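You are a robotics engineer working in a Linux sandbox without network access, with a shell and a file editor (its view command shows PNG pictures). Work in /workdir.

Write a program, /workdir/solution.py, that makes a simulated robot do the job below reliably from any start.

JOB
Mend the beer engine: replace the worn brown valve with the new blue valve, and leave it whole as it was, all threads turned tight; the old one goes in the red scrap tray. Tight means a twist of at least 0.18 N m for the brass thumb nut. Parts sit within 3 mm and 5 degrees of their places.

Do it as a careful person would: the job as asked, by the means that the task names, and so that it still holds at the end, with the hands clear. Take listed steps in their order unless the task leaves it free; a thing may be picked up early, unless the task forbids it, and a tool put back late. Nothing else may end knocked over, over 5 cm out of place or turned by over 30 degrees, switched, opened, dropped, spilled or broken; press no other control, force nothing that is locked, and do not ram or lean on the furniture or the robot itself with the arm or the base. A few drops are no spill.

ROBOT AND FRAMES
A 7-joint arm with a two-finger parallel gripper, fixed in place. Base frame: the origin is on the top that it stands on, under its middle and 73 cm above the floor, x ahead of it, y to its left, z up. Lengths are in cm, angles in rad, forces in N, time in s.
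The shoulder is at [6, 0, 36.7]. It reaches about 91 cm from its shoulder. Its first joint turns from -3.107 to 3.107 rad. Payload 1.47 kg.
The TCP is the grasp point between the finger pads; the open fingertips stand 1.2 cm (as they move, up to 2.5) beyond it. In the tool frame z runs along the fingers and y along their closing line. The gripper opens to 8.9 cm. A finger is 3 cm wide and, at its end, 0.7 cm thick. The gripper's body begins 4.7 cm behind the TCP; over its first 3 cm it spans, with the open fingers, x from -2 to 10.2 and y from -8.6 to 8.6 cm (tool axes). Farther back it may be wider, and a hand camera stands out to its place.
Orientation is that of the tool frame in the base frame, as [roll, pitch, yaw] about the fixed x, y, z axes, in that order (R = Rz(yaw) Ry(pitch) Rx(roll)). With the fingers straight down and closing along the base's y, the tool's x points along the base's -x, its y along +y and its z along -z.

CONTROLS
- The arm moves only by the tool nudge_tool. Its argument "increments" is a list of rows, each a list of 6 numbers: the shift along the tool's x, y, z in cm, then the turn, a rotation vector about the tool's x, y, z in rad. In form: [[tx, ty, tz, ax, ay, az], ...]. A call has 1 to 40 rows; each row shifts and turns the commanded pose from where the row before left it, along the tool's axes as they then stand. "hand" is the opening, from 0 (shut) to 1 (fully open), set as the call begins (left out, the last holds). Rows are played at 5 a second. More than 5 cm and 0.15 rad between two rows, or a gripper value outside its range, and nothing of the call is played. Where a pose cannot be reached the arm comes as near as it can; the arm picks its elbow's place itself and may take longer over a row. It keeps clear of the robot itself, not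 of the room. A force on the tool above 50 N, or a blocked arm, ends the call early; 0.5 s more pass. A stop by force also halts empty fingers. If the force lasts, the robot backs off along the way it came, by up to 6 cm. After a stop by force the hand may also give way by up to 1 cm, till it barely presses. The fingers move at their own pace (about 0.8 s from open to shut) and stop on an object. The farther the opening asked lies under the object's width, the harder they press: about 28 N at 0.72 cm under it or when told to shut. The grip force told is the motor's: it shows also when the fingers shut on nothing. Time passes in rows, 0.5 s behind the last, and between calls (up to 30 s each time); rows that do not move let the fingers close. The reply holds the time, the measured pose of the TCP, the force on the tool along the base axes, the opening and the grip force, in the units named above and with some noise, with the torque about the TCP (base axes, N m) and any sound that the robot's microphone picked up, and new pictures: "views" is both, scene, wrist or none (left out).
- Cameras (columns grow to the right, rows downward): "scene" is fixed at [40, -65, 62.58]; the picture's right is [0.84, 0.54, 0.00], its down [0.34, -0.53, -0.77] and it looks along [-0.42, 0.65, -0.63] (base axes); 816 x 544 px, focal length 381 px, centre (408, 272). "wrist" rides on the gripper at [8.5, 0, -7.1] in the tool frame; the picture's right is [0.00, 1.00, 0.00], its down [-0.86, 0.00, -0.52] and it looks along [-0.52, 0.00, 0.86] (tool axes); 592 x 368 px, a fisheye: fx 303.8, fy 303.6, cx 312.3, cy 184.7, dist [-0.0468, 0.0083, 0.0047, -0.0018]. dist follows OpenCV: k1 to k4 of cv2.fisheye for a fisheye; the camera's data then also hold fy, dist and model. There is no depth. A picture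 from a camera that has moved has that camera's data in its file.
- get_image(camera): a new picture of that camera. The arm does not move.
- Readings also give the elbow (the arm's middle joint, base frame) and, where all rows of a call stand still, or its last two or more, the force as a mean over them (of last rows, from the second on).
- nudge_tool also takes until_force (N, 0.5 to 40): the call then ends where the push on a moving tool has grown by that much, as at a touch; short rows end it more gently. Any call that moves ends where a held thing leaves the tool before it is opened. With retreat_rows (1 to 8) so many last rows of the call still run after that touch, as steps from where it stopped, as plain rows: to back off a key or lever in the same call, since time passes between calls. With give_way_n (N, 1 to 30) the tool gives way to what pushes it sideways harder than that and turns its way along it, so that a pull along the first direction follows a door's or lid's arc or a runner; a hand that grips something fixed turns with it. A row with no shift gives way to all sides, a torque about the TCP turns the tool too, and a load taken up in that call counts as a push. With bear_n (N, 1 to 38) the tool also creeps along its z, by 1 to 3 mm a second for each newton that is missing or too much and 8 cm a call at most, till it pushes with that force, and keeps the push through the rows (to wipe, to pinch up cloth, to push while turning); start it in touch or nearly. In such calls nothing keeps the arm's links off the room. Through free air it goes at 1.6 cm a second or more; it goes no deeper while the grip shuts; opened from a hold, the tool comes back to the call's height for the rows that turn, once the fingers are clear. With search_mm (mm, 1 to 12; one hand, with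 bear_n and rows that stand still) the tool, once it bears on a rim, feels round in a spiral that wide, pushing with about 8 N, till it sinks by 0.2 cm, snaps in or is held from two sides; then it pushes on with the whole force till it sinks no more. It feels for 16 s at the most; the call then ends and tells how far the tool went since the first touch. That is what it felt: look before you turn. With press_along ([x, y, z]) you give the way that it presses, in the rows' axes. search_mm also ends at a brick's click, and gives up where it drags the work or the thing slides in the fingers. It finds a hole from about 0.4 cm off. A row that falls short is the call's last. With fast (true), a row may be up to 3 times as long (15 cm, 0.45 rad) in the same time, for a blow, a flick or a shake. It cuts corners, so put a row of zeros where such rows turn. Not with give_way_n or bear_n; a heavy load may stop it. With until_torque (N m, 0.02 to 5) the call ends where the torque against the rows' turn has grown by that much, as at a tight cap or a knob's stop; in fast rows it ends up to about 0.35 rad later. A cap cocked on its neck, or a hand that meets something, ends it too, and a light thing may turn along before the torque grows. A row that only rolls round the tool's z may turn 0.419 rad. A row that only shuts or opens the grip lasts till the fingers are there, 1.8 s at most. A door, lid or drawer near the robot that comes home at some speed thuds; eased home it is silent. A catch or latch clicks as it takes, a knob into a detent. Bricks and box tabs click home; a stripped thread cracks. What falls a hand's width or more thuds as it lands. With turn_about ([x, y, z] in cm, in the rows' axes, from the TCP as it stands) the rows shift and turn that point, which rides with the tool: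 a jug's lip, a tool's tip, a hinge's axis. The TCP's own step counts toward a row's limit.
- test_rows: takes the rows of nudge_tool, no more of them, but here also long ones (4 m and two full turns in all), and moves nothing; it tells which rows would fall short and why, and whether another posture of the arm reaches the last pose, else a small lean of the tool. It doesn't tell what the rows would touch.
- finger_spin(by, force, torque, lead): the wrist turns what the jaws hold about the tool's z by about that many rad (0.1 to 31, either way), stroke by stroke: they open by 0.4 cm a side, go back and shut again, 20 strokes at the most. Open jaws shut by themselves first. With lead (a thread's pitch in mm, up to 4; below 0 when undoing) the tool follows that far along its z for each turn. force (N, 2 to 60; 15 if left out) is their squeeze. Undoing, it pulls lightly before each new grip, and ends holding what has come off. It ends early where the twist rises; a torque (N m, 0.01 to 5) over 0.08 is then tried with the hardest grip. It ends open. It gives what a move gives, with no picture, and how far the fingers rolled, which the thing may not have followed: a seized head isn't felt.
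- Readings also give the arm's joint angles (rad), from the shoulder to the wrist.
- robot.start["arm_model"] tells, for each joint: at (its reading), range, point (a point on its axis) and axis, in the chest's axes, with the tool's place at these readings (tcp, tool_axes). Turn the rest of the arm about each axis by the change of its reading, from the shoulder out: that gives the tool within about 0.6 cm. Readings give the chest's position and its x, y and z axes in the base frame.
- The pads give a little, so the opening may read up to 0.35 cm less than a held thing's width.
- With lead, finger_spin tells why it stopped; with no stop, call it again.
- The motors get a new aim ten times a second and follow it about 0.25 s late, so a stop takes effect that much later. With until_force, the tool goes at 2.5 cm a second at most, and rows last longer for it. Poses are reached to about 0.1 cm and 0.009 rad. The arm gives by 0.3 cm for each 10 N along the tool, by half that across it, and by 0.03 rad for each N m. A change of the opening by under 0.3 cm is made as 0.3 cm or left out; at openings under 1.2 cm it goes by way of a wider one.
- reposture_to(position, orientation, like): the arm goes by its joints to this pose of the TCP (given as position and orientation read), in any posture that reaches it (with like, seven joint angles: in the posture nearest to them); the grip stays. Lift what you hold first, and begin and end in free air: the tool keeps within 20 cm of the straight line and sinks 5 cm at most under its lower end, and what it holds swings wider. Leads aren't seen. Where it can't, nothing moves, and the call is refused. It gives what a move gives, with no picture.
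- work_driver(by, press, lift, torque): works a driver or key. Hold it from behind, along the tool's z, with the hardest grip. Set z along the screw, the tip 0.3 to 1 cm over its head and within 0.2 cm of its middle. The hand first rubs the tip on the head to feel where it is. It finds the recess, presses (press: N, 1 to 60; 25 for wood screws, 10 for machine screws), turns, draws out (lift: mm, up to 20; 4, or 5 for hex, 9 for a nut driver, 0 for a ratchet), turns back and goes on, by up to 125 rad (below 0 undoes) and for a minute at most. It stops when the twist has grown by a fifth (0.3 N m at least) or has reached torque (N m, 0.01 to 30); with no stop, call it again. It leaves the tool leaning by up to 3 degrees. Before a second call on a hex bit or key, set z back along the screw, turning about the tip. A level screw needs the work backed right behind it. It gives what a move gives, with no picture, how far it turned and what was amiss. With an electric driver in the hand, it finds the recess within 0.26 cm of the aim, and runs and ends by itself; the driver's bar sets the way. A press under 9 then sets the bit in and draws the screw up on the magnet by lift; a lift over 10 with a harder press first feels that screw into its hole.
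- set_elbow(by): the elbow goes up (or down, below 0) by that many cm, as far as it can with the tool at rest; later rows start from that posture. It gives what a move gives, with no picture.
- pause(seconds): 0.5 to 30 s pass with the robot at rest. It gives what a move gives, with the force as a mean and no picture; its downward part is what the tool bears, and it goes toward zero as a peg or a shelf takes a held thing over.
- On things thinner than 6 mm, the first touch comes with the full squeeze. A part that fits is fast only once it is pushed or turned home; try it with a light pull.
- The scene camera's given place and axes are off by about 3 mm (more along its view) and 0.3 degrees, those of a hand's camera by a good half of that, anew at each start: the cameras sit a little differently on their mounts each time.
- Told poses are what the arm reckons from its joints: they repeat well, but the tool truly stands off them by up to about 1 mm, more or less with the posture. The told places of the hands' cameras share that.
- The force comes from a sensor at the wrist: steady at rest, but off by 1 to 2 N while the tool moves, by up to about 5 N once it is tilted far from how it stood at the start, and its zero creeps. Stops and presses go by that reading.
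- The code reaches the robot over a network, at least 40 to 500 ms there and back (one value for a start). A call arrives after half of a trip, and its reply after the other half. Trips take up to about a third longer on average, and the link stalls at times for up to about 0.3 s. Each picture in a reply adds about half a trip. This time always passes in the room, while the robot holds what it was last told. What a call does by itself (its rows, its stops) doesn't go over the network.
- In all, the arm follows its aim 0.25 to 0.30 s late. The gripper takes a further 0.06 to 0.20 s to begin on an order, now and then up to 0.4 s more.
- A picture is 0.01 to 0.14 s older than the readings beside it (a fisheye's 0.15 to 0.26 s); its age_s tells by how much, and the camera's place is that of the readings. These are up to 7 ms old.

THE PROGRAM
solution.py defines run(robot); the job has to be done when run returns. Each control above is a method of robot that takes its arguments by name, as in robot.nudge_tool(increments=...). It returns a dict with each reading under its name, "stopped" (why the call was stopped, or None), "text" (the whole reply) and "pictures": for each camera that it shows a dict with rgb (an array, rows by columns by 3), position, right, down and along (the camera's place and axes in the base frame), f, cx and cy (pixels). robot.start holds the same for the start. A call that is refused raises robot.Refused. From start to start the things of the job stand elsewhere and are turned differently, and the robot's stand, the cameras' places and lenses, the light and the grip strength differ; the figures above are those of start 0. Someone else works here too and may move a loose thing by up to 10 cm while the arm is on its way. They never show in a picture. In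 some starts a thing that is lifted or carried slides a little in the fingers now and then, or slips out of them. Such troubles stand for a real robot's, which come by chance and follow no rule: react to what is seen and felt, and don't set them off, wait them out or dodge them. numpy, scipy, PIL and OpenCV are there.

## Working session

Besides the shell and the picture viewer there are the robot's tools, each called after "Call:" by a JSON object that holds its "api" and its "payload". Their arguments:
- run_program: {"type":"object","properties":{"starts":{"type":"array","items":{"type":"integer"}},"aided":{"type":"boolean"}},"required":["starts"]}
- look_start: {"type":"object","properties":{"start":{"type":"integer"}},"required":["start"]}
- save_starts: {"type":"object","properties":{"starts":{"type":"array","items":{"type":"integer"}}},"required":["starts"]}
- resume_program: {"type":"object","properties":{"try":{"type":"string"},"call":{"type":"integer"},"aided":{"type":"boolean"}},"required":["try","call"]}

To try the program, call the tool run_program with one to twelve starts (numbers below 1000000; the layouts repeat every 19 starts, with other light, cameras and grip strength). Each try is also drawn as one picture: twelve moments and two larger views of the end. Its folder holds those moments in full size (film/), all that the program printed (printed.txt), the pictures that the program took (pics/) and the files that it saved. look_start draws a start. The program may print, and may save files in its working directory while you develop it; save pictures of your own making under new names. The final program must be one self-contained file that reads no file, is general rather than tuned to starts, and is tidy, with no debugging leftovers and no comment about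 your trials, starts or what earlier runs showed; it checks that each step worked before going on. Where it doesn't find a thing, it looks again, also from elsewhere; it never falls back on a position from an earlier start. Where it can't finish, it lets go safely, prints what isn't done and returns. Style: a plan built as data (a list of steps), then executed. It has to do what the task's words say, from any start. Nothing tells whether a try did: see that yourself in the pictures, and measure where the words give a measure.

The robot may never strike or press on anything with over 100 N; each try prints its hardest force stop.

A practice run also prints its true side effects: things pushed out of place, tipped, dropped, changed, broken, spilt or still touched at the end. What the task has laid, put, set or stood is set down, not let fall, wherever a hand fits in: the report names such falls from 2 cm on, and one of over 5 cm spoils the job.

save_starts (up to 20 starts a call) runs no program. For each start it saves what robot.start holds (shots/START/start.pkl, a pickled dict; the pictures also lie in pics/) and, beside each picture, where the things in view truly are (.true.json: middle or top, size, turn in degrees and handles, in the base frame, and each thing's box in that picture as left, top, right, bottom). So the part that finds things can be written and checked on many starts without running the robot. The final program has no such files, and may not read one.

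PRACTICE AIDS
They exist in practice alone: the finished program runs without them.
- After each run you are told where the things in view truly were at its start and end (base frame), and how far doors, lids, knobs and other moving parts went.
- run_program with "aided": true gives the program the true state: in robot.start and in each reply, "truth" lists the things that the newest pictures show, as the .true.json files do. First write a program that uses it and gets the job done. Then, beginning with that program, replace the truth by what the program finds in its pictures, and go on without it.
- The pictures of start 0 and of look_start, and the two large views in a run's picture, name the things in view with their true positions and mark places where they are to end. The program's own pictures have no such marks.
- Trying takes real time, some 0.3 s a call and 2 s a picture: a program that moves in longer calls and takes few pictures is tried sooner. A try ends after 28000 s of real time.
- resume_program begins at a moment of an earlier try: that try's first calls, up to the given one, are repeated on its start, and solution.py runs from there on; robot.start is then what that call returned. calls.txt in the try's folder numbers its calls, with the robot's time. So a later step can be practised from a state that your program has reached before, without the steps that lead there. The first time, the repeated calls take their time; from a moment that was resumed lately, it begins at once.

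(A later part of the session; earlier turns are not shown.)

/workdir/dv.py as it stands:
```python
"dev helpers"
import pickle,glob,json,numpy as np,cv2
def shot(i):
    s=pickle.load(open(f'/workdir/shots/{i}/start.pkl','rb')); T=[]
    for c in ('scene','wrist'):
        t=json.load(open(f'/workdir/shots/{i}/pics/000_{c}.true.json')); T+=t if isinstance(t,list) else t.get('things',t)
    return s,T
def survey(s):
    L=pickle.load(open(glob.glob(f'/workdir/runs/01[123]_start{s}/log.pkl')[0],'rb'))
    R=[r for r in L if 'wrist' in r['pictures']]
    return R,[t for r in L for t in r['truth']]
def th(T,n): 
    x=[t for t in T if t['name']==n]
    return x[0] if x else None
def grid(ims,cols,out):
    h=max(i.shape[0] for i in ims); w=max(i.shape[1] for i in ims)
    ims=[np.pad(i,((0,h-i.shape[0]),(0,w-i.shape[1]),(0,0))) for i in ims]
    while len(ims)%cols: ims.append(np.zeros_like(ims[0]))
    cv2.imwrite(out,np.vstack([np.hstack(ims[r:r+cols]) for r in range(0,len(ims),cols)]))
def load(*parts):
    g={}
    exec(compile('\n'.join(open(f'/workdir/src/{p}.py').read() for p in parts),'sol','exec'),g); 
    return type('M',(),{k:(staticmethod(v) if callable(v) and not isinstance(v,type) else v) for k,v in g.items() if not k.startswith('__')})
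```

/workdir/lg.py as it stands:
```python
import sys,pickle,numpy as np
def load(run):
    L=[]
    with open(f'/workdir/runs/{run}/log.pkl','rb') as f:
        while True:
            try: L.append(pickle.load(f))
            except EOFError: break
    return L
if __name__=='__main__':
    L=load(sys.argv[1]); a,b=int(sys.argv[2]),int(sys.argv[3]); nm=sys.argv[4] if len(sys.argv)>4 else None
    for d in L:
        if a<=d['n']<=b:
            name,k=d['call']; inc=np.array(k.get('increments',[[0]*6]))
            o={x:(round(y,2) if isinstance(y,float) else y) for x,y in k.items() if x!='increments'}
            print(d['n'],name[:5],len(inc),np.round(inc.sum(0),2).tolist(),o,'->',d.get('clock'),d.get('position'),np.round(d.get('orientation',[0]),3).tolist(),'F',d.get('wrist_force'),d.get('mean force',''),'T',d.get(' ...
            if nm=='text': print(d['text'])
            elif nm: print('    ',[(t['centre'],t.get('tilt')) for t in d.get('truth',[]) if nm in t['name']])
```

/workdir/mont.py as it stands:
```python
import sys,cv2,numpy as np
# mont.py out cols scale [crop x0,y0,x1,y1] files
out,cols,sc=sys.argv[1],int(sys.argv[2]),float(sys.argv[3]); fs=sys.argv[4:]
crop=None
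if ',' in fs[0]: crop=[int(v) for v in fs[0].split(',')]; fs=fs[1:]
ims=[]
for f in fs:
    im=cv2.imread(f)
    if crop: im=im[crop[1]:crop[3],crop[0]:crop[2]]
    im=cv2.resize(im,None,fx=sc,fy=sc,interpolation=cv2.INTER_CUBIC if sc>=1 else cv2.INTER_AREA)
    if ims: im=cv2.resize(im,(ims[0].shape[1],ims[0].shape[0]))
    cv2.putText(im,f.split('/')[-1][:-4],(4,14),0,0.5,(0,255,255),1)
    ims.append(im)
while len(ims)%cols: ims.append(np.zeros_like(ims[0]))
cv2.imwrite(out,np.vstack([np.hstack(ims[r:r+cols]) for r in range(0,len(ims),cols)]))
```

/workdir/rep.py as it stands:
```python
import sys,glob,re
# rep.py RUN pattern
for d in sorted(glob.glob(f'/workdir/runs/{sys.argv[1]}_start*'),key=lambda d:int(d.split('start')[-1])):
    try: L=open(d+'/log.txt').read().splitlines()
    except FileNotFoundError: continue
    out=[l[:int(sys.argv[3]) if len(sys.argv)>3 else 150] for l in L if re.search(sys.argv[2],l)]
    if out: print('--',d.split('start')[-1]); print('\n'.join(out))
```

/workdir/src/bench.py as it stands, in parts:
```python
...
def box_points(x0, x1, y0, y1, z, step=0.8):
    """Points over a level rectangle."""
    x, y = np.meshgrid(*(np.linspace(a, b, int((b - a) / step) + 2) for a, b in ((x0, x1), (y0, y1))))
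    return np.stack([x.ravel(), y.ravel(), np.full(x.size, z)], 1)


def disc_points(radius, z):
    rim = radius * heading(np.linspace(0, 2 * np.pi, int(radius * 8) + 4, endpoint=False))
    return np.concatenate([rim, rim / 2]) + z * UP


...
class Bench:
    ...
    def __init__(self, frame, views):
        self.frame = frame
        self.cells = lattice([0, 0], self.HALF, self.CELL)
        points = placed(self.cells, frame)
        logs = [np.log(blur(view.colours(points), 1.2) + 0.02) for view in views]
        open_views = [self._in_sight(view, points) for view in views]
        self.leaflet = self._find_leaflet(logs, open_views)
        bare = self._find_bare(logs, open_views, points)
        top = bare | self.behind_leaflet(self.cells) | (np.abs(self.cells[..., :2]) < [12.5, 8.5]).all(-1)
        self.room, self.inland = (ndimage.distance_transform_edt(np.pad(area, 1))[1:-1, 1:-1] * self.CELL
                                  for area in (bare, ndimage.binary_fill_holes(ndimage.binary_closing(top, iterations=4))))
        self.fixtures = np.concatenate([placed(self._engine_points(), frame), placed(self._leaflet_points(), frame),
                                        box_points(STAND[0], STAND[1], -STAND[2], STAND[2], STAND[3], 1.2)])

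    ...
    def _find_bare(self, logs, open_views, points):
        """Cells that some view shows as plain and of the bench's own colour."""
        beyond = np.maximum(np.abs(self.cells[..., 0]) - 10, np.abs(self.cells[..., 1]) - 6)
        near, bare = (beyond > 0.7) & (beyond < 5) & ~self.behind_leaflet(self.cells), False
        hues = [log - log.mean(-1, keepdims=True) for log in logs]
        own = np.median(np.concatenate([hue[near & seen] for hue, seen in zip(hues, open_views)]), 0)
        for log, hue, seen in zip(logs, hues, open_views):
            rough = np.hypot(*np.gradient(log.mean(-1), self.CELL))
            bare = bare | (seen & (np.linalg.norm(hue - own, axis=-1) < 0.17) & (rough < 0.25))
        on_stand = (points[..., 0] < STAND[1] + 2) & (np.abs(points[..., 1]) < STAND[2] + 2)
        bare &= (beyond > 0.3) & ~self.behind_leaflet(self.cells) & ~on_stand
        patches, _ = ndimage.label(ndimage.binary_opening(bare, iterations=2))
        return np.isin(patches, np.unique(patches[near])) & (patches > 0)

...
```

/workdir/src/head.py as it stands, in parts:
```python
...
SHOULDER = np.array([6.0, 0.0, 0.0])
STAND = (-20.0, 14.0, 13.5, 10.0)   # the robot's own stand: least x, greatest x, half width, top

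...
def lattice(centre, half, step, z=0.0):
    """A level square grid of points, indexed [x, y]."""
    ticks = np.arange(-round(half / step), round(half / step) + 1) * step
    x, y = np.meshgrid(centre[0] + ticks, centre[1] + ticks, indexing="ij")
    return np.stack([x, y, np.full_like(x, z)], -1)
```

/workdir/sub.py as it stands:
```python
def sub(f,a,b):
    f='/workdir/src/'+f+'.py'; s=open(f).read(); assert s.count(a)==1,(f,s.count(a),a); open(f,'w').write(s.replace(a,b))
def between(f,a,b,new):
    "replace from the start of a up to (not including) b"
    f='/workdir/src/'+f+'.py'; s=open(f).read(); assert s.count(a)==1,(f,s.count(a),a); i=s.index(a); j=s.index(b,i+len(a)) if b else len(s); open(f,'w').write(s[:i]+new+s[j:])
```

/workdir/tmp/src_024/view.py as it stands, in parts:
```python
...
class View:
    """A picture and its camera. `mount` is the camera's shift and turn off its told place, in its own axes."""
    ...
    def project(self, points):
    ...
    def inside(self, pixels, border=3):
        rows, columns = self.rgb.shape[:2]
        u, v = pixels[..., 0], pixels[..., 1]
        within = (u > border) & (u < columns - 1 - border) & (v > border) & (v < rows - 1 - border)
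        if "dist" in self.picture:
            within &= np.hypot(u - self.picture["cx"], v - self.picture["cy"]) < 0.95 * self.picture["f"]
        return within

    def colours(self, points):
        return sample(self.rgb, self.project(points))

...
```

Call:
{"api": "run_program", "payload": {"starts": [1,3,4,7,8,9,10,11,12,15,17,19], "aided": true}}

```text
start 1: the program ran to its end; ended at 1211 s after 868 calls; force stops 0; side effects: none; picture: runs/027_start1/film.png
truly, at the start (base frame, cm): blue valve middle [36.8, 30.3, 1.2], turned 14.0 degrees; clear barrel middle [20.7, 28.8, 6.2], turned 45.0 degrees; piston middle [20.7, 28.8, 8.7], turned 45.0 degrees; top plate middle [20.7, 28.8, 11.4], turned 45.0 degrees; brass thumb nut middle [17.5, 25.5, 12.1], turned 45.0 degrees; brass thumb nut middle [24.0, 32.0, 12.1], turned 45.0 degrees; scrap tray top [37.4, 43.6, 0.4], turned -25.0 degrees; leaflet middle [8.1, 47.6, 13.3], turned 52.0 degrees
truly, at the end (base frame, cm): clear barrel middle [20.8, 28.9, 6.2], turned 42.0 degrees; piston middle [20.8, 28.8, 8.7], turned 45.0 degrees; top plate middle [20.7, 28.9, 11.4], turned 45.0 degrees; brass thumb nut middle [17.5, 25.5, 12.1], turned -168.0 degrees; brass thumb nut middle [24.0, 32.0, 12.1], turned -116.0 degrees; worn brown valve middle [37.4, 43.6, 1.6], turned 51.0 degrees; scrap tray top [37.4, 43.6, 0.4], turned -25.0 degrees; leaflet middle [8.1, 47.6, 13.3], turned 52.0 degrees; red scrap tray middle [37.4, 43.6, 1.4], turned -25.0 degrees
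The beer engine is mended.

start 3: the program ran to its end; ended at 480 s after 256 calls; force stops 0; side effects: none; picture: runs/027_start3/film.png
truly, at the start (base frame, cm): blue valve middle [28.9, -22.7, 1.2], turned 151.0 degrees; clear barrel middle [24.3, -35.0, 6.2], turned 90.0 degrees; piston middle [24.3, -35.0, 8.7], turned 90.0 degrees; top plate middle [24.3, -35.0, 11.4], turned 90.0 degrees; brass thumb nut middle [24.3, -39.6, 12.1], turned 90.0 degrees; brass thumb nut middle [24.3, -30.4, 12.1], turned 90.0 degrees; scrap tray top [22.9, -12.0, 0.4], turned 146.0 degrees
truly, at the end (base frame, cm): blue valve middle [28.9, -22.7, 1.2], turned 151.0 degrees; clear barrel middle [24.3, -35.0, 6.2], turned 91.0 degrees; piston middle [24.3, -35.0, 8.7], turned 90.0 degrees; top plate middle [24.3, -34.9, 11.4], turned 91.0 degrees; brass thumb nut middle [36.2, -39.3, 0.8], turned 148.0 degrees; brass thumb nut middle [34.9, -17.6, 0.8], turned 140.0 degrees; scrap tray top [22.9, -12.0, 0.4], turned 146.0 degrees; red scrap tray middle [22.9, -12.0, 1.4], turned 146.0 degrees; leaflet middle [2.4, -39.9, 13.3], turned 94.0 degrees
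truly, parts that move: orange gas valve turns from 0 (shut) to 90 (open) degrees: 0 at the start, 0 to 0 on the way, 0 at the end
Trying again: the top plate slipped out of the fingers.
Trying again: the top plate is not to be seen standing on the bench.
Stopped: the top plate is not to be seen standing on the bench. Not done: remove top plate; remove piston; remove barrel; scrap old valve; fit_valve new valve; fit_barrel barrel; fit_piston piston; fit_plate top plate; run_on far nut; run_on near nut; tighten near nut; tighten far nut; tighten near nut; withdraw

start 4: the program ran to its end; ended at 770 s after 474 calls; force stops 0; side effects: none; picture: runs/027_start4/film.png
truly, at the start (base frame, cm): blue valve middle [51.0, 2.4, 1.2], turned -24.0 degrees; clear barrel middle [35.0, 5.7, 6.2], turned 0.0 degrees; piston middle [35.0, 5.7, 8.7], turned 0.0 degrees; top plate middle [35.0, 5.7, 11.4], turned 0.0 degrees; brass thumb nut middle [30.4, 5.7, 12.1], turned 0.0 degrees; brass thumb nut middle [39.6, 5.7, 12.1], turned 0.0 degrees; scrap tray top [63.0, 9.2, 0.4], turned 0.0 degrees
truly, at the end (base frame, cm): blue valve middle [34.9, 5.8, 3.4], turned 1.0 degrees; clear barrel middle [40.9, -5.3, 2.8], turned -14.0 degrees; piston middle [40.0, 16.3, 5.8], turned 1.0 degrees; top plate middle [60.9, -4.1, 1.2], turned 0.0 degrees; brass thumb nut middle [35.2, -3.4, 1.4], turned 148.0 degrees; brass thumb nut middle [44.9, -5.5, 0.8], turned 70.0 degrees; worn brown valve middle [63.1, 9.1, 1.6], turned -11.0 degrees; scrap tray top [63.0, 9.2, 0.4], turned 0.0 degrees; leaflet middle [41.8, 30.6, 13.3], turned -1.0 degrees; red scrap tray middle [63.0, 9.2, 1.4], turned 0.0 degrees
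Trying again: the near nut slipped out of the fingers.
Trying again: the barrel slipped out of the fingers.
Trying again: the barrel is not to be seen standing on the bench.
Stopped: the barrel is not to be seen standing on the bench. Not done: fit_barrel barrel; fit_piston piston; fit_plate top plate; run_on far nut; run_on near nut; tighten near nut; tighten far nut; tighten near nut; withdraw

start 7: the program ran to its end; ended at 1295 s after 854 calls; force stops 0; side effects: none; picture: runs/027_start7/film.png
truly, at the start (base frame, cm): blue valve middle [48.0, -1.6, 1.2], turned 95.0 degrees; clear barrel middle [35.0, 5.7, 6.2], turned 0.0 degrees; piston middle [35.0, 5.7, 8.7], turned 0.0 degrees; top plate middle [35.0, 5.7, 11.4], turned 0.0 degrees; brass thumb nut middle [30.4, 5.7, 12.1], turned 0.0 degrees; brass thumb nut middle [39.6, 5.7, 12.1], turned 0.0 degrees; scrap tray top [57.2, 0.4, 0.4], turned 96.0 degrees; leaflet middle [43.1, 23.7, 13.3], turned -2.0 degrees
truly, at the end (base frame, cm): clear barrel middle [35.1, 5.7, 6.2], turned -1.0 degrees; piston middle [35.1, 5.7, 8.7], turned -1.0 degrees; top plate middle [35.1, 5.7, 11.4], turned 0.0 degrees; brass thumb nut middle [30.4, 5.7, 12.2], turned -179.0 degrees; brass thumb nut middle [39.6, 5.7, 12.2], turned -143.0 degrees; worn brown valve middle [57.2, 0.3, 1.6], turned -7.0 degrees; scrap tray top [57.2, 0.4, 0.4], turned 96.0 degrees; leaflet middle [43.1, 23.7, 13.3], turned -2.0 degrees; red scrap tray middle [57.2, 0.4, 1.4], turned 96.0 degrees
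The beer engine is mended.

start 8: the program ran to its end; ended at 1180 s after 861 calls; force stops 0; side effects: none; picture: runs/027_start8/film.png
truly, at the start (base frame, cm): blue valve middle [36.2, 34.6, 1.2], turned -67.0 degrees; clear barrel middle [24.2, 25.2, 6.2], turned 45.0 degrees; piston middle [24.2, 25.2, 8.7], turned 45.0 degrees; top plate middle [24.2, 25.2, 11.4], turned 45.0 degrees; brass thumb nut middle [21.0, 22.0, 12.1], turned 45.0 degrees; brass thumb nut middle [27.5, 28.5, 12.1], turned 45.0 degrees; scrap tray top [41.6, 47.5, 0.4], turned 45.0 degrees; leaflet middle [8.6, 41.6, 13.3], turned 45.0 degrees
truly, at the end (base frame, cm): clear barrel middle [24.1, 25.2, 6.2], turned 46.0 degrees; piston middle [24.2, 25.3, 8.7], turned 45.0 degrees; top plate middle [24.2, 25.3, 11.4], turned 45.0 degrees; brass thumb nut middle [21.0, 22.0, 12.2], turned -119.0 degrees; brass thumb nut middle [27.5, 28.5, 12.2], turned -99.0 degrees; worn brown valve middle [41.7, 47.5, 1.6], turned 31.0 degrees; scrap tray top [41.6, 47.5, 0.4], turned 45.0 degrees; leaflet middle [8.6, 41.6, 13.3], turned 45.0 degrees; red scrap tray middle [41.6, 47.5, 1.4], turned 45.0 degrees
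The beer engine is mended.

start 9: the program ran to its end; ended at 196 s after 96 calls; force stops 0; side effects: none; picture: runs/027_start9/film.png
truly, at the start (base frame, cm): blue valve middle [27.0, 42.4, 1.2], turned -175.0 degrees; clear barrel middle [20.7, 28.8, 6.2], turned 45.0 degrees; piston middle [20.7, 28.8, 8.7], turned 45.0 degrees; top plate middle [20.7, 28.8, 11.4], turned 45.0 degrees; brass thumb nut middle [17.5, 25.5, 12.1], turned 45.0 degrees; brass thumb nut middle [24.0, 32.0, 12.1], turned 45.0 degrees; scrap tray top [36.1, 49.2, 0.4], turned -156.0 degrees
truly, at the end (base frame, cm): blue valve middle [27.0, 42.4, 1.2], turned -175.0 degrees; clear barrel middle [20.7, 28.8, 6.2], turned 45.0 degrees; piston middle [20.7, 28.8, 8.7], turned 45.0 degrees; top plate middle [20.7, 28.8, 11.4], turned 45.0 degrees; brass thumb nut middle [7.6, 29.7, 0.8], turned 111.0 degrees; brass thumb nut middle [24.0, 32.0, 12.1], turned 45.0 degrees; scrap tray top [36.1, 49.2, 0.4], turned -156.0 degrees; leaflet middle [8.4, 50.6, 13.3], turned 42.0 degrees
Trying again: the arm cannot get across.
Trying again: the arm cannot get across.
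Stopped: the arm cannot get across. Not done: unscrew near nut; unscrew far nut; remove top plate; remove piston; remove barrel; scrap old valve; fit_valve new valve; fit_barrel barrel; fit_piston piston; fit_plate top plate; run_on far nut; run_on near nut; tighten near nut; tighten far nut; tighten near nut; withdraw

start 10: the program ran to its end; ended at 1161 s after 831 calls; force stops 1, the hardest at 50 N; side effects: none; picture: runs/027_start10/film.png
truly, at the start (base frame, cm): blue valve middle [30.8, -9.6, 1.2], turned 142.0 degrees; clear barrel middle [41.9, -7.5, 6.2], turned 135.0 degrees; piston middle [41.9, -7.5, 8.7], turned 135.0 degrees; top plate middle [41.9, -7.5, 11.4], turned 135.0 degrees; brass thumb nut middle [45.2, -10.8, 12.1], turned 135.0 degrees; brass thumb nut middle [38.7, -4.3, 12.1], turned 135.0 degrees; scrap tray top [26.6, 5.8, 0.4], turned -28.0 degrees; leaflet middle [28.7, -26.9, 13.3], turned 134.0 degrees; red scrap tray middle [26.6, 5.8, 1.4], turned -28.0 degrees
truly, at the end (base frame, cm): clear barrel middle [42.0, -7.6, 6.2], turned 135.0 degrees; piston middle [42.0, -7.6, 8.7], turned 135.0 degrees; top plate middle [42.0, -7.5, 11.4], turned 135.0 degrees; brass thumb nut middle [45.2, -10.8, 12.2], turned 11.0 degrees; brass thumb nut middle [38.7, -4.3, 12.2], turned -28.0 degrees; worn brown valve middle [28.8, 4.8, 1.6], turned 137.0 degrees; scrap tray top [26.6, 5.8, 0.4], turned -28.0 degrees; leaflet middle [28.7, -26.9, 13.3], turned 134.0 degrees; red scrap tray middle [26.6, 5.8, 1.4], turned -28.0 degrees
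truly, parts that move: orange gas valve turns from 0 (shut) to 90 (open) degrees: 0 at the start, 0 to 0 on the way, 0 at the end
The beer engine is mended.

start 11: the program ran to its end; ended at 1286 s after 840 calls; force stops 0; side effects: none; picture: runs/027_start11/film.png
truly, at the start (base frame, cm): blue valve middle [26.9, 36.6, 1.2], turned 77.0 degrees; clear barrel middle [20.7, 21.7, 6.2], turned 45.0 degrees; piston middle [20.7, 21.7, 8.7], turned 45.0 degrees; top plate middle [20.7, 21.7, 11.4], turned 45.0 degrees; brass thumb nut middle [17.5, 18.5, 12.1], turned 45.0 degrees; brass thumb nut middle [24.0, 25.0, 12.1], turned 45.0 degrees; scrap tray top [38.0, 44.0, 0.4], turned 45.0 degrees
truly, at the end (base frame, cm): clear barrel middle [20.8, 21.8, 6.2], turned 45.0 degrees; piston middle [20.8, 21.8, 8.7], turned 45.0 degrees; top plate middle [20.8, 21.7, 11.4], turned 45.0 degrees; brass thumb nut middle [17.5, 18.5, 12.2], turned -113.0 degrees; brass thumb nut middle [24.0, 25.0, 12.2], turned -100.0 degrees; worn brown valve middle [38.1, 44.0, 1.6], turned 31.0 degrees; scrap tray top [38.0, 44.0, 0.4], turned 45.0 degrees; leaflet middle [8.5, 42.6, 13.3], turned 44.0 degrees; red scrap tray middle [38.0, 44.0, 1.4], turned 45.0 degrees
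The beer engine is mended.

start 12: the program ran to its end; ended at 1239 s after 802 calls; force stops 0; side effects: none; picture: runs/027_start12/film.png
truly, at the start (base frame, cm): blue valve middle [23.7, -21.0, 1.2], turned -73.0 degrees; clear barrel middle [24.3, -35.0, 6.2], turned 90.0 degrees; piston middle [24.3, -35.0, 8.7], turned 90.0 degrees; top plate middle [24.3, -35.0, 11.4], turned 90.0 degrees; brass thumb nut middle [24.3, -39.6, 12.1], turned 90.0 degrees; brass thumb nut middle [24.3, -30.4, 12.1], turned 90.0 degrees; scrap tray top [25.6, -9.2, 0.4], turned 106.0 degrees; red scrap tray middle [25.6, -9.2, 1.4], turned 106.0 degrees
truly, at the end (base frame, cm): clear barrel middle [24.3, -35.0, 6.2], turned 90.0 degrees; piston middle [24.3, -35.1, 8.7], turned 90.0 degrees; top plate middle [24.4, -35.1, 11.4], turned 90.0 degrees; brass thumb nut middle [24.3, -39.6, 12.2], turned -54.0 degrees; brass thumb nut middle [24.3, -30.4, 12.2], turned -74.0 degrees; worn brown valve middle [26.3, -11.2, 1.6], turned 93.0 degrees; scrap tray top [25.6, -9.2, 0.4], turned 106.0 degrees; leaflet middle [2.6, -35.6, 13.3], turned 87.0 degrees; red scrap tray middle [25.6, -9.2, 1.4], turned 106.0 degrees
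truly, parts that move: orange gas valve turns from 0 (shut) to 90 (open) degrees: 0 at the start, 0 to 0 on the way, 0 at the end
The beer engine is mended.

start 15: the program ran to its end; ended at 1319 s after 862 calls; force stops 0; side effects: none; picture: runs/027_start15/film.png
truly, at the start (base frame, cm): blue valve middle [14.5, -43.0, 1.2], turned 42.0 degrees; clear barrel middle [5.7, -35.0, 6.2], turned -90.0 degrees; piston middle [5.7, -35.0, 8.7], turned -90.0 degrees; top plate middle [5.7, -35.0, 11.4], turned -90.0 degrees; brass thumb nut middle [5.7, -30.4, 12.1], turned -90.0 degrees; brass thumb nut middle [5.7, -39.6, 12.1], turned -90.0 degrees; scrap tray top [10.2, -55.2, 0.4], turned 22.0 degrees; leaflet middle [30.0, -34.5, 13.3], turned -89.0 degrees; red scrap tray middle [10.2, -55.2, 1.4], turned 22.0 degrees
truly, at the end (base frame, cm): clear barrel middle [5.8, -35.1, 6.2], turned -90.0 degrees; piston middle [5.8, -35.1, 8.7], turned -90.0 degrees; top plate middle [5.8, -35.1, 11.4], turned -90.0 degrees; brass thumb nut middle [5.7, -30.4, 12.2], turned 106.0 degrees; brass thumb nut middle [5.7, -39.6, 12.2], turned 122.0 degrees; worn brown valve middle [10.2, -55.1, 1.6], turned 24.0 degrees; scrap tray top [10.2, -55.2, 0.4], turned 22.0 degrees; leaflet middle [30.0, -34.5, 13.3], turned -89.0 degrees; red scrap tray middle [10.2, -55.2, 1.4], turned 22.0 degrees
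truly, parts that move: orange gas valve turns from 0 (shut) to 90 (open) degrees: 0 at the start, 0 to 0 on the way, 0 at the end
Trying again: the old valve slipped out of the fingers.
The beer engine is mended.

start 17: the program ran to its end; ended at 1249 s after 870 calls; force stops 0; side effects: none; picture: runs/027_start17/film.png
truly, at the start (base frame, cm): blue valve middle [14.3, 34.4, 1.2], turned 29.0 degrees; clear barrel middle [20.7, 28.8, 6.2], turned 45.0 degrees; piston middle [20.7, 28.8, 8.7], turned 45.0 degrees; top plate middle [20.7, 28.8, 11.4], turned 45.0 degrees; brass thumb nut middle [17.5, 25.5, 12.1], turned 45.0 degrees; brass thumb nut middle [24.0, 32.0, 12.1], turned 45.0 degrees; scrap tray top [38.0, 51.1, 0.4], turned 45.0 degrees
truly, at the end (base frame, cm): clear barrel middle [20.6, 28.8, 6.2], turned 44.0 degrees; piston middle [20.6, 28.8, 8.7], turned 42.0 degrees; top plate middle [20.7, 28.9, 11.4], turned 45.0 degrees; brass thumb nut middle [17.5, 25.5, 12.2], turned -97.0 degrees; brass thumb nut middle [24.0, 32.0, 12.2], turned -82.0 degrees; worn brown valve middle [38.5, 51.2, 1.6], turned 31.0 degrees; scrap tray top [38.0, 51.1, 0.4], turned 45.0 degrees; leaflet middle [4.5, 43.7, 13.3], turned 46.0 degrees; red scrap tray middle [38.0, 51.1, 1.4], turned 45.0 degrees
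The beer engine is mended.

start 19: the program ran to its end; ended at 637 s after 389 calls; force stops 0; side effects: none; picture: runs/027_start19/film.png
truly, at the start (base frame, cm): blue valve middle [4.4, -20.5, 1.2], turned -26.0 degrees; clear barrel middle [5.7, -35.0, 6.2], turned -90.0 degrees; piston middle [5.7, -35.0, 8.7], turned -90.0 degrees; top plate middle [5.7, -35.0, 11.4], turned -90.0 degrees; brass thumb nut middle [5.7, -30.4, 12.1], turned -90.0 degrees; brass thumb nut middle [5.7, -39.6, 12.1], turned -90.0 degrees; scrap tray top [4.9, -52.2, 0.4], turned -2.0 degrees; leaflet middle [29.4, -42.2, 13.3], turned -88.0 degrees; red scrap tray middle [4.9, -52.2, 1.4], turned -2.0 degrees
truly, at the end (base frame, cm): blue valve middle [4.4, -20.5, 1.2], turned -26.0 degrees; clear barrel middle [5.6, -35.1, 6.2], turned -90.0 degrees; piston middle [5.6, -35.1, 8.7], turned -93.0 degrees; top plate middle [-6.2, -39.2, 1.2], turned -90.0 degrees; brass thumb nut middle [-6.2, -21.7, 0.8], turned -8.0 degrees; brass thumb nut middle [15.5, -46.8, 0.8], turned -98.0 degrees; scrap tray top [4.9, -52.2, 0.4], turned -2.0 degrees; leaflet middle [29.4, -42.2, 13.3], turned -88.0 degrees; red scrap tray middle [4.9, -52.2, 1.4], turned -2.0 degrees
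Trying again: the piston slipped out of the fingers.
Trying again: the fingers cannot get round the barrel.
Trying again: the fingers cannot get round the barrel.
Stopped: the fingers cannot get round the barrel. Not done: remove barrel; scrap old valve; fit_valve new valve; fit_barrel barrel; fit_piston piston; fit_plate top plate; run_on far nut; run_on near nut; tighten near nut; tighten far nut; tighten near nut; withdraw
```

```bash
cd /workdir
python3 rep.py 027 'TROUBLE|!!|search|GIVE' 200; python3 rep.py 027 'pressed|firm' 110 | paste -s -d' ' | sed 's/-- /\n/g' | sed -E 's/[0-9]+ [0-9]+s //g; s/ y-?[0-9.]+\)//g' | cut -c1-260
```

```text
-- 3
184 349s TROUBLE the top plate slipped out of the fingers
197 368s search top plate [24.33 -34.95 15.17 -1.57 -0.004 0.001] T(-0.03 0.05 z10.2 t0 y91.0)
219 412s TROUBLE the top plate is not to be seen standing on the bench
231 433s search top plate [24.33 -34.95 15.17 -1.57 -0.004 0.001] T(-0.03 0.05 z10.2 t0 y91.0)
253 477s TROUBLE the top plate is not to be seen standing on the bench
255 477s GIVE UP the top plate is not to be seen standing on the bench
-- 4
83 156s !! stopped in row 18: the held thing left the tool; the commanded pose is now the measured one
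84 158s TROUBLE the near nut slipped out of the fingers
98 180s search near nut [39.21 -2.81 6.06 1.49 -0.002 0.001] T(-1.11 0.51 z-0.3 t90 y-174.0)
394 630s !! stopped in row 2: the held thing left the tool; the commanded pose is now the measured one
395 632s TROUBLE the barrel slipped out of the fingers
407 649s search barrel [35.12 5.76 6.40 -0.001 0.002 -0.005] T(5.78 -11.06 z-1.1 t90 y-14.0)
432 698s TROUBLE the barrel is not to be seen standing on the bench
446 719s search barrel [35.12 5.76 6.40 -0.001 0.002 -0.005] T(5.78 -11.06 z-1.1 t90 y-14.0)
471 768s TROUBLE the barrel is not to be seen standing on the bench
473 768s GIVE UP the barrel is not to be seen standing on the bench
-- 9
83 178s !! out of reach, approached as far as the arm can: row 10 (row 10: the arm would meet the robot's body; short by 0.7 cm and 0.0 rad)
83 178s TROUBLE the arm cannot get across
86 182s !! out of reach, approached as far as the arm can: row 1 (row 1: the arm would meet the robot's body; short by 0.9 cm and 0.0 rad)
86 182s TROUBLE the arm cannot get across
89 186s !! out of reach, approached as far as the arm can: row 1 (row 1: the arm would meet the robot's body; short by 0.9 cm and 0.0 rad)
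89 186s TROUBLE the arm cannot get across
91 186s GIVE UP the arm cannot get across
92 190s !! out of reach, approached as far as the arm can: row 1 (row 1: the arm would meet the robot's body; short by 0.9 cm and 0.0 rad)
93 191s !! out of reach, approached as far as the arm can: row 1 (row 1: the arm would meet the robot's body; short by 1.0 cm and 0.0 rad)
-- 10
640 953s !! stopped in row 10: the force on the tool passed its limit at 50 N (the readings are from after the stop); the commanded pose is now the measured one
-- 15
289 488s !! stopped in row 13: the held thing left the tool; the commanded pose is now the measured one
290 490s TROUBLE the old valve slipped out of the fingers
303 509s search old valve [16.64 -35.73 3.64 -1.33 -0.000 0.002] T(-1.84 1.43 z0.0 t0 y-88.0)
-- 19
231 404s TROUBLE the piston slipped out of the fingers
245 424s search piston [5.69 -34.90 7.93 -1.57 -0.004 -0.004] T(-0.09 -0.20 z2.9 t0 y-93.0)
313 538s TROUBLE the fingers cannot get round the barrel
352 589s TROUBLE the fingers cannot get round the barrel
386 635s TROUBLE the fingers cannot get round the barrel
388 635s GIVE UP the fingers cannot get round the barrel

1 pressed 34 -0.10 [-0.30 0.00 0.30] T(-0.05 -0.03 z2.0 t0 firm near nut 0.28 38 firm far nut 0.32 43 firm near nut 0.29 28 
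4 pressed 34 -0.08 [-0.10 0.20 1.40] T(-0.03 -0.02 z2.0 t0 
7 pressed 34 -0.09 [-0.70 -0.10 0.50] T(0.05 -0.02 z2.0 t0 firm near nut 0.28 30 firm far nut 0.31 34 firm near nut 0.30 13 
8 pressed 34 -0.07 [0.50 -0.40 0.70] T(0.02 0.07 z2.0 t0 firm near nut 0.31 23 firm far nut 0.29 44 firm near nut 0.28 17 
10 pressed 34 -0.13 [0.10 -0.10 1.60] T(0.05 -0.10 z2.0 t0 firm near nut 0.30 26 firm far nut 0.30 36 firm near nut 0.31 18 
11 pressed 34 -0.09 [0.20 0.30 0.90] T(-0.01 0.05 z2.0 t0 firm near nut 0.28 33 firm far nut 0.29 45 firm near nut 0.31 28 
12 pressed 34 -0.07 [-0.30 0.50 0.20] T(-0.08 -0.02 z2.0 t0 firm near nut 0.30 26 firm far nut 0.28 28 firm near nut 0.29 26 
15 pressed 34 -0.11 [-0.70 0.40 0.70] T(0.05 -0.09 z2.0 t0 firm near nut 0.33 17 firm far nut 0.33 30 firm near nut 0.29 23 
17 pressed 34 -0.11 [0.10 0.60 0.40] T(-0.03 -0.04 z2.0 t0 firm near nut 0.29 18 firm far nut 0.30 38 firm near nut 0.29 21
```

```bash
cd /workdir && tail -12 runs/027_start9/log.txt | cut -c1-250; python3 lg.py 027_start9 80 96 | cut -c1-260; python3 - <<'E'
import lg
L=lg.load('027_start9')
for d in L:
    if 'out of reach' in d['text'] or (d.get('stopped') and d['n']>78): print(d['n'], d['text'][-500:], d['joint angles']); break
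E
```

```text
85 178s carry 25 [6.03 2.03 2.00 2.00 2.00 2.00 2.00 2.00 2.00]
86 182s !! out of reach, approached as far as the arm can: row 1 (row 1: the arm would meet the robot's body; short by 0.9 cm and 0.0 rad)
86 182s TROUBLE the arm cannot get across
88 182s park near nut [-14.00 9.10 0.00] 0.00 4 0.80
88 182s carry 25 [5.99 2.00 2.00 2.00 2.00 2.00 2.00 2.00 2.00]
89 186s !! out of reach, approached as far as the arm can: row 1 (row 1: the arm would meet the robot's body; short by 0.9 cm and 0.0 rad)
89 186s TROUBLE the arm cannot get across
91 186s GIVE UP the arm cannot get across
91 186s park near nut [-14.00 9.10 0.00] 0.00 4 0.80
91 186s carry 25 [6.00 2.00 2.00 2.00 2.00 2.00 2.00 2.00 2.00]
92 190s !! out of reach, approached as far as the arm can: row 1 (row 1: the arm would meet the robot's body; short by 0.9 cm and 0.0 rad)
93 191s !! out of reach, approached as far as the arm can: row 1 (row 1: the arm would meet the robot's body; short by 1.0 cm and 0.0 rad)
80 get_i 1 [0, 0, 0, 0, 0, 0] {'camera': 'wrist'} -> None None [0] F None  T None w None None 
81 nudge 2 [0.0, 0.0, -0.7, 0.0, 0.0, 0.0] {'until_force': 10} -> 171.6 [17.44, 25.53, 15.9] [3.14, 0.002, -2.831] F [0.1, 0.1, -0.7]  T [-0.02, 0.02, 0.0] w 2.81 17.7 
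82 nudge 2 [0.0, 0.0, -1.5, 0.0, 0.0, 0.0] {} -> 174.9 [17.41, 25.48, 17.42] [3.14, 0.002, -2.833] F [0.3, -0.1, -0.8]  T [0.01, 0.05, 0.01] w 2.81 17.8 
83 nudge 34 [13.05, 1.63, 12.8, 0.0, 0.0, 2.66] {} -> 177.7 [8.61, 24.7, 8.64] [3.14, 0.002, -2.833] F [0.0, 0.2, -0.6]  T [-0.02, 0.0, 0.0] w 2.81 17.4 
84 get_i 1 [0, 0, 0, 0, 0, 0] {'camera': 'wrist'} -> None None [0] F None  T None w None None 
85 get_i 1 [0, 0, 0, 0, 0, 0] {'camera': 'scene'} -> None None [0] F None  T None w None None 
86 nudge 24 [4.39, -0.28, 4.02, 0.0, 0.0, 2.66] {} -> 181.9 [8.47, 24.72, 8.6] [3.14, 0.002, -2.831] F [0.0, 0.0, -0.4]  T [0.0, 0.0, 0.0] w 2.81 17.6 
87 get_i 1 [0, 0, 0, 0, 0, 0] {'camera': 'wrist'} -> None None [0] F None  T None w None None 
88 get_i 1 [0, 0, 0, 0, 0, 0] {'camera': 'scene'} -> None None [0] F None  T None w None None 
89 nudge 24 [4.27, -0.33, 3.98, 0.0, 0.0, 2.67] {} -> 186.0 [8.48, 24.72, 8.61] [3.14, 0.002, -2.833] F [0.1, 0.0, -0.4]  T [-0.01, 0.02, 0.0] w 2.81 17.8 
90 get_i 1 [0, 0, 0, 0, 0, 0] {'camera': 'wrist'} -> None None [0] F None  T None w None None 
91 get_i 1 [0, 0, 0, 0, 0, 0] {'camera': 'scene'} -> None None [0] F None  T None w None None 
92 nudge 24 [4.27, -0.34, 3.99, 0.0, 0.0, 2.66] {} -> 190.2 [8.48, 24.72, 8.61] [3.14, 0.002, -2.833] F [0.0, -0.1, -0.4]  T [0.01, 0.01, 0.0] w 2.81 17.7 
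93 nudge 7 [0.01, -0.01, 7.0, 0.0, 0.0, 0.0] {'until_force': 4} -> 191.2 [8.48, 24.72, 8.61] [3.14, 0.002, -2.831] F [0.0, 0.1, -0.6]  T [-0.01, 0.0, 0.0] w 2.81 17.7 
94 nudge 1 [0.0, 0.0, 0.0, 0.0, 0.0, 0.0] {'hand': 0.43} -> 192.7 [8.48, 24.73, 8.6] [3.14, 0.002, -2.831] F [0.0, 0.2, 0.1] [0.06, -0.03, -0.11] T [-0.04, 0.0, 0.0] w 3.79 0.1 
95 nudge 1 [-0.01, 0.0, -2.89, 0.0, 0.0, 0.0] {} -> 193.7 [8.43, 24.64, 11.47] [3.138, 0.004, -2.831] F [0.3, 0.1, -0.3]  T [-0.02, 0.06, 0.0] w 3.79 0.1 
96 nudge 6 [-0.03, 0.03, -16.5, 0.0, 0.0, 0.0] {} -> 195.8 [8.38, 24.66, 27.96] [3.138, 0.004, -2.831] F [0.5, 0.5, 0.1]  T [-0.06, 0.08, 0.01] w 3.79 0.1 
83 tation: [3.14, 0.002, -2.833]
wrist_force: [0.0, 0.2, -0.6]
ft_torque: [-0.02, 0.0, 0.0]
width: 2.81
grasp_force: 17.4
joint angles: [1.869, -0.023, -0.428, 3.019, -0.075, 0.141, -1.934]
elbow: [6.92, 4.6, 66.09]
out of reach, approached as far as the arm can: row 10 (row 10: the arm would meet the robot's body; short by 0.7 cm and 0.0 rad)
joints allow a turn about the tool's z of: [0.524, -1.047]
chest position: [0.01, -0.0, 36.7]
chest axes: [[1.0, 0.0, 0.0], [0.0, 1.0, 0.0], [0.0, 0.0, 1.0]] [1.869, -0.023, -0.428, 3.019, -0.075, 0.141, -1.934]
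```

```bash
cd /workdir && grep -l test_rows runs/*/calls.txt | head -3; grep -h -A3 -i "would fall\|fall short\|all rows" runs/0[01]*/printed.txt 2>/dev/null | head -12 | cut -c1-400; python3 mont.py tmp/a.png 3 0.62 shots/0/pics/000_scene.png shots/9/pics/000_scene.png shots/4/pics/000_scene.png shots/5/pics/000_scene.png shots/3/pics/000_scene.png shots/7/pics/000_scene.png
```

```text
(no output)
```

View /workdir/tmp/a.png

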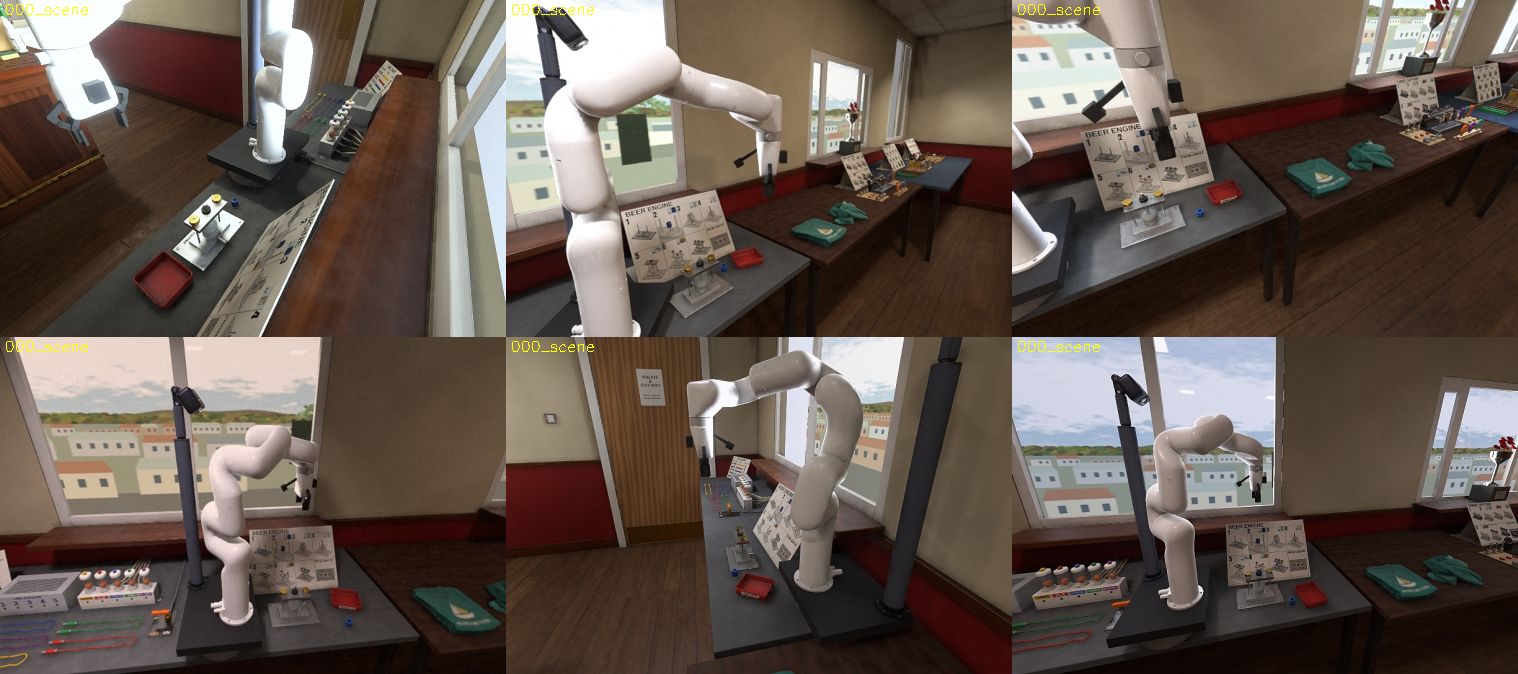

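```bash
cd /workdir && cat > t9.py <<'E'
from dv import *
import os,sys
os.chdir('/workdir/tmp')
M=load('head','dev','parts','view','fit','bench','arm','job')
ims=[]
for s in map(int,sys.argv[1:]):
    R,T=survey(s); V=[M.View(r['pictures']['wrist']) for r in R]
    P=M.lattice([0,0],36,0.2,10.0)
    c=M.box_points(5,14,-13,13,10)
    order=sorted(V,key=lambda v:-v.inside(v.project(M.box_points(-10,14,-20,20,10))).mean())[:2]
    for v in order:
        im=(v.colours(P)[...,::-1]**0.55*255).astype(np.uint8); im=np.ascontiguousarray(np.rot90(im))
        f=lambda x,y:(int((x+36)/.2),int((36-y)/.2))
        cv2.rectangle(im,f(-20,13.5),f(14,-13.5),(0,255,0)); cv2.circle(im,f(6,0),3,(0,0,255))
        cv2.putText(im,'%d eye %.0f %.0f %.0f'%(s,*v.eye),(2,12),0,0.45,(0,255,255)); ims.append(im)
grid(ims,4,'/workdir/tmp/a.png')
E
python3 t9.py 0 9 5 3 11 13
```

```text
(no output)
```

View /workdir/tmp/a.png

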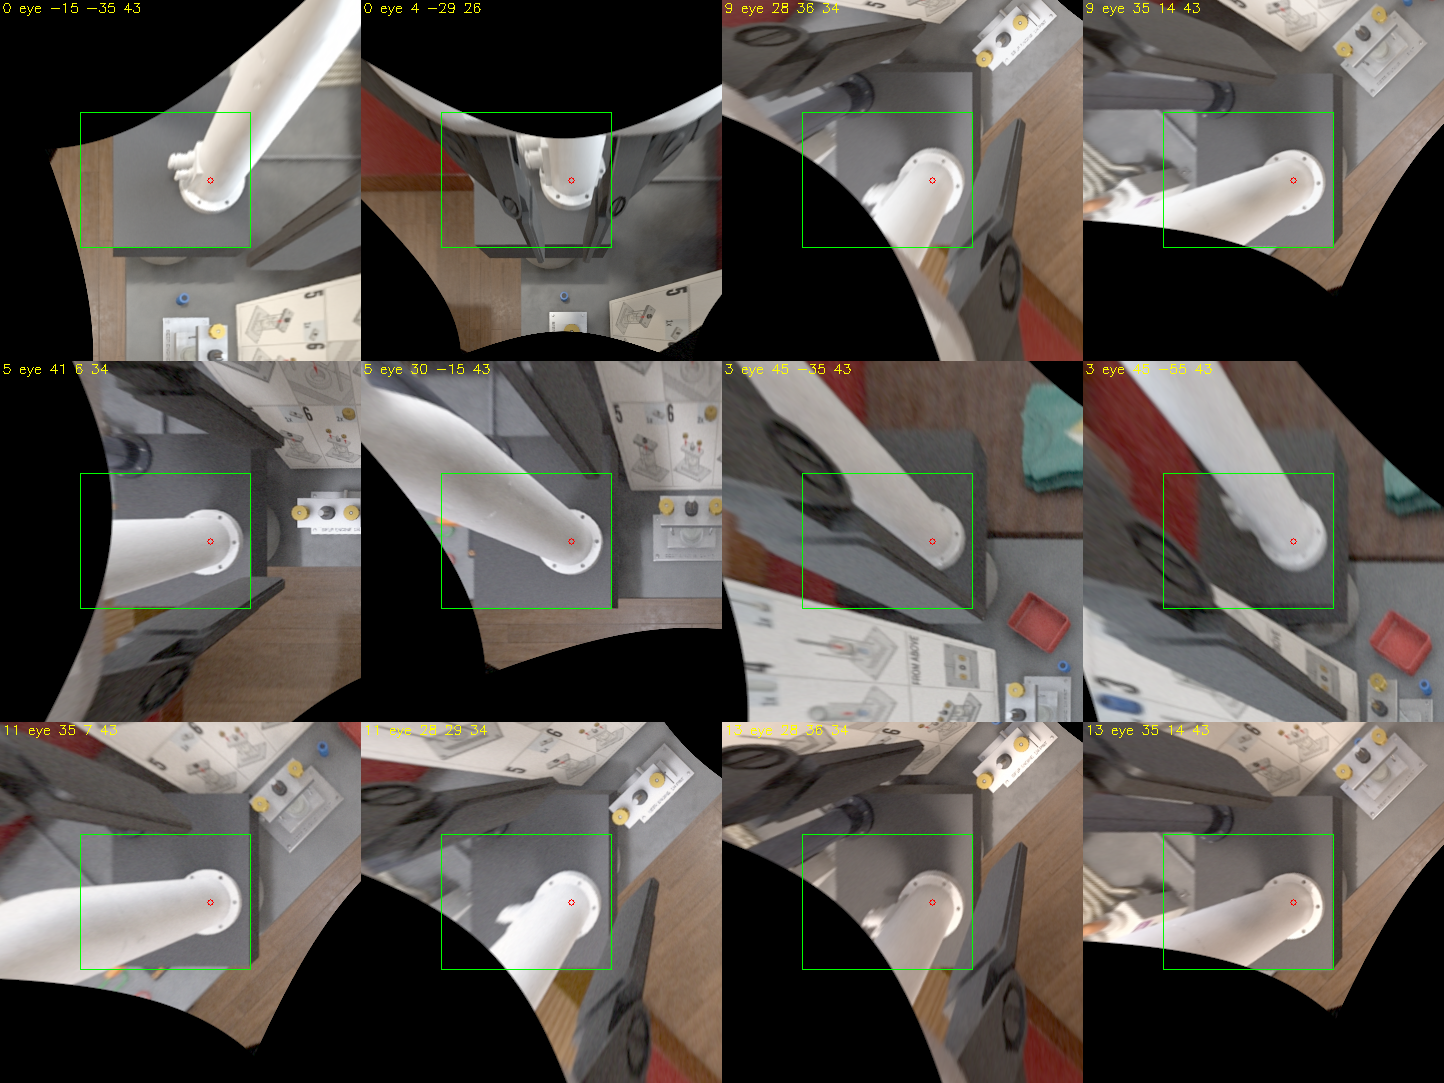

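```bash
cd /workdir && python3 - <<'E'
from sub import *
sub('head',"STAND = (-20.0, 14.0, 13.5, 10.0)   # the robot's own stand: least x, greatest x, half width, top","STAND = (-13.5, 14.0, -13.2, 21.6, 10.0)    # the robot's own stand: from x, to x, from y, to y, top\nMAST = np.array([-10.0, 17.0, 0.0])         # on the stand")
sub('bench',"box_points(STAND[0], STAND[1], -STAND[2], STAND[2], STAND[3], 1.2)])","box_points(*STAND, 1.2), disc_points(4.0, 30.0) + MAST])")
sub('bench',"on_stand = (points[..., 0] < STAND[1] + 2) & (np.abs(points[..., 1]) < STAND[2] + 2)","on_stand = (points[..., 0] < STAND[1] + 2) & (points[..., 1] > STAND[2] - 2) & (points[..., 1] < STAND[3] + 2)")
E
ls runs/027_start4/pics | grep png | tr '\n' ' ' | cut -c1-1500; python3 t6.py | tr '|' '\n' | awk '{printf "%s: lean %s gap %s %s %s| ", $1,$7,$9,$10,$11}'; grep "park.* 0.40" tmp/log.txt | tail
```

```text
000_scene.png 000_wrist.png 002_wrist.png 005_wrist.png 008_wrist.png 011_wrist.png 013_wrist.png 016_wrist.png 018_wrist.png 021_wrist.png 024_wrist.png 027_wrist.png 029_wrist.png 032_wrist.png 038_wrist.png 043_wrist.png 101_wrist.png 107_wrist.png 108_scene.png 114_wrist.png 118_wrist.png 122_wrist.png 126_wrist.png 130_wrist.png 135_wrist.png 139_wrist.png 142_wrist.png 146_wrist.png 150_wrist.png 157_wrist.png 161_wrist.png 212_wrist.png 219_wrist.png 230_wrist.png 235_wrist.png 240_wrist.png 247_wrist.png 261_wrist.png 270_wrist.png 277_wrist.png 284_wrist.png 295_wrist.png 304_wrist.png 311_wrist.png 319_wrist.png 327_wrist.png 333_wrist.png 339_wrist.png 346_wrist.png 353_wrist.png 363_wrist.png 372_wrist.png 381_wrist.png 388_wrist.png 393_wrist.png 415_wrist.png 426_wrist.png 430_wrist.png 437_wrist.png 443_wrist.png 444_scene.png 448_wrist.png 451_wrist.png 454_wrist.png 458_wrist.png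 461_wrist.png 466_wrist.png 470_wrist.png 473_wrist.png 476_wrist.png 480_wrist.png 481_wrist.png 482_scene.png 486_wrist.png 490_wrist.png 494_wrist.png 498_wrist.png 501_wrist.png 506_wrist.png 510_wrist.png 513_wrist.png 516_wrist.png 520_wrist.png 521_wrist.png 522_scene.png 
0: lean 0.10 gap 1.9 [8.4 9.8| 1: lean 0.00 gap 2.3  | 2: lean 0.00 gap 1.4  | 3: lean 0.00 gap 0.8  | 4: lean 0.00 gap 2.2  | 5: lean 0.00 gap 1.9  | 6: lean 0.00 gap 1.2  | 7: lean 0.00 gap 1.5  | 8: lean 0.00 gap 2.2  | 9: lean 0.00 gap 2.1  | 10: lean 0.00 gap 1.8  | 11: lean 0.00 gap 1.9  | 12: lean 0.00 gap 1.3  | 13: lean 0.00 gap 1.2  | 14: lean 0.00 gap 1.7  | 15: lean 0.00 gap 0.9  | 16: lean 0.00 gap 1.6  | 17: lean 0.00 gap 0.7  | 18: lean 0.00 gap 1.9  | : lean  gap   | 
```

```bash
cd /workdir && P=runs/027_start4/pics; python3 mont.py tmp/a.png 3 1 $P/114_wrist.png $P/118_wrist.png $P/122_wrist.png $P/448_wrist.png $P/451_wrist.png $P/454_wrist.png $P/126_wrist.png $P/139_wrist.png $P/146_wrist.png; cat $P/114_wrist.json | tr -d ' \n' | cut -c1-500; ls $P | grep -c true; sed -n '/TROUBLE the near/,/== 4/p' runs/027_start4/log.txt | cut -c1-170
```

```text
{"position":[51.69,-0.34,33.98],"right":[-0.0074,-1.0,0.0035],"down":[-0.8559,0.0081,0.5171],"along":[-0.5171,0.0008,-0.8559],"f":303.8,"cx":312.3,"cy":184.7,"fy":303.6,"dist":[-0.0468,0.0083,0.0047,-0.0018],"model":"fisheye","age_s":0.227}
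0
84 158s TROUBLE the near nut slipped out of the fingers
98 180s search near nut [39.21 -2.81 6.06 1.49 -0.002 0.001] T(-1.11 0.51 z-0.3 t90 y-174.0)
123 223s seek near nut [38.19 -1.93 0.00 0.00 0.00 0.00] 0.54
123 223s == 4 unscrew far nut
```

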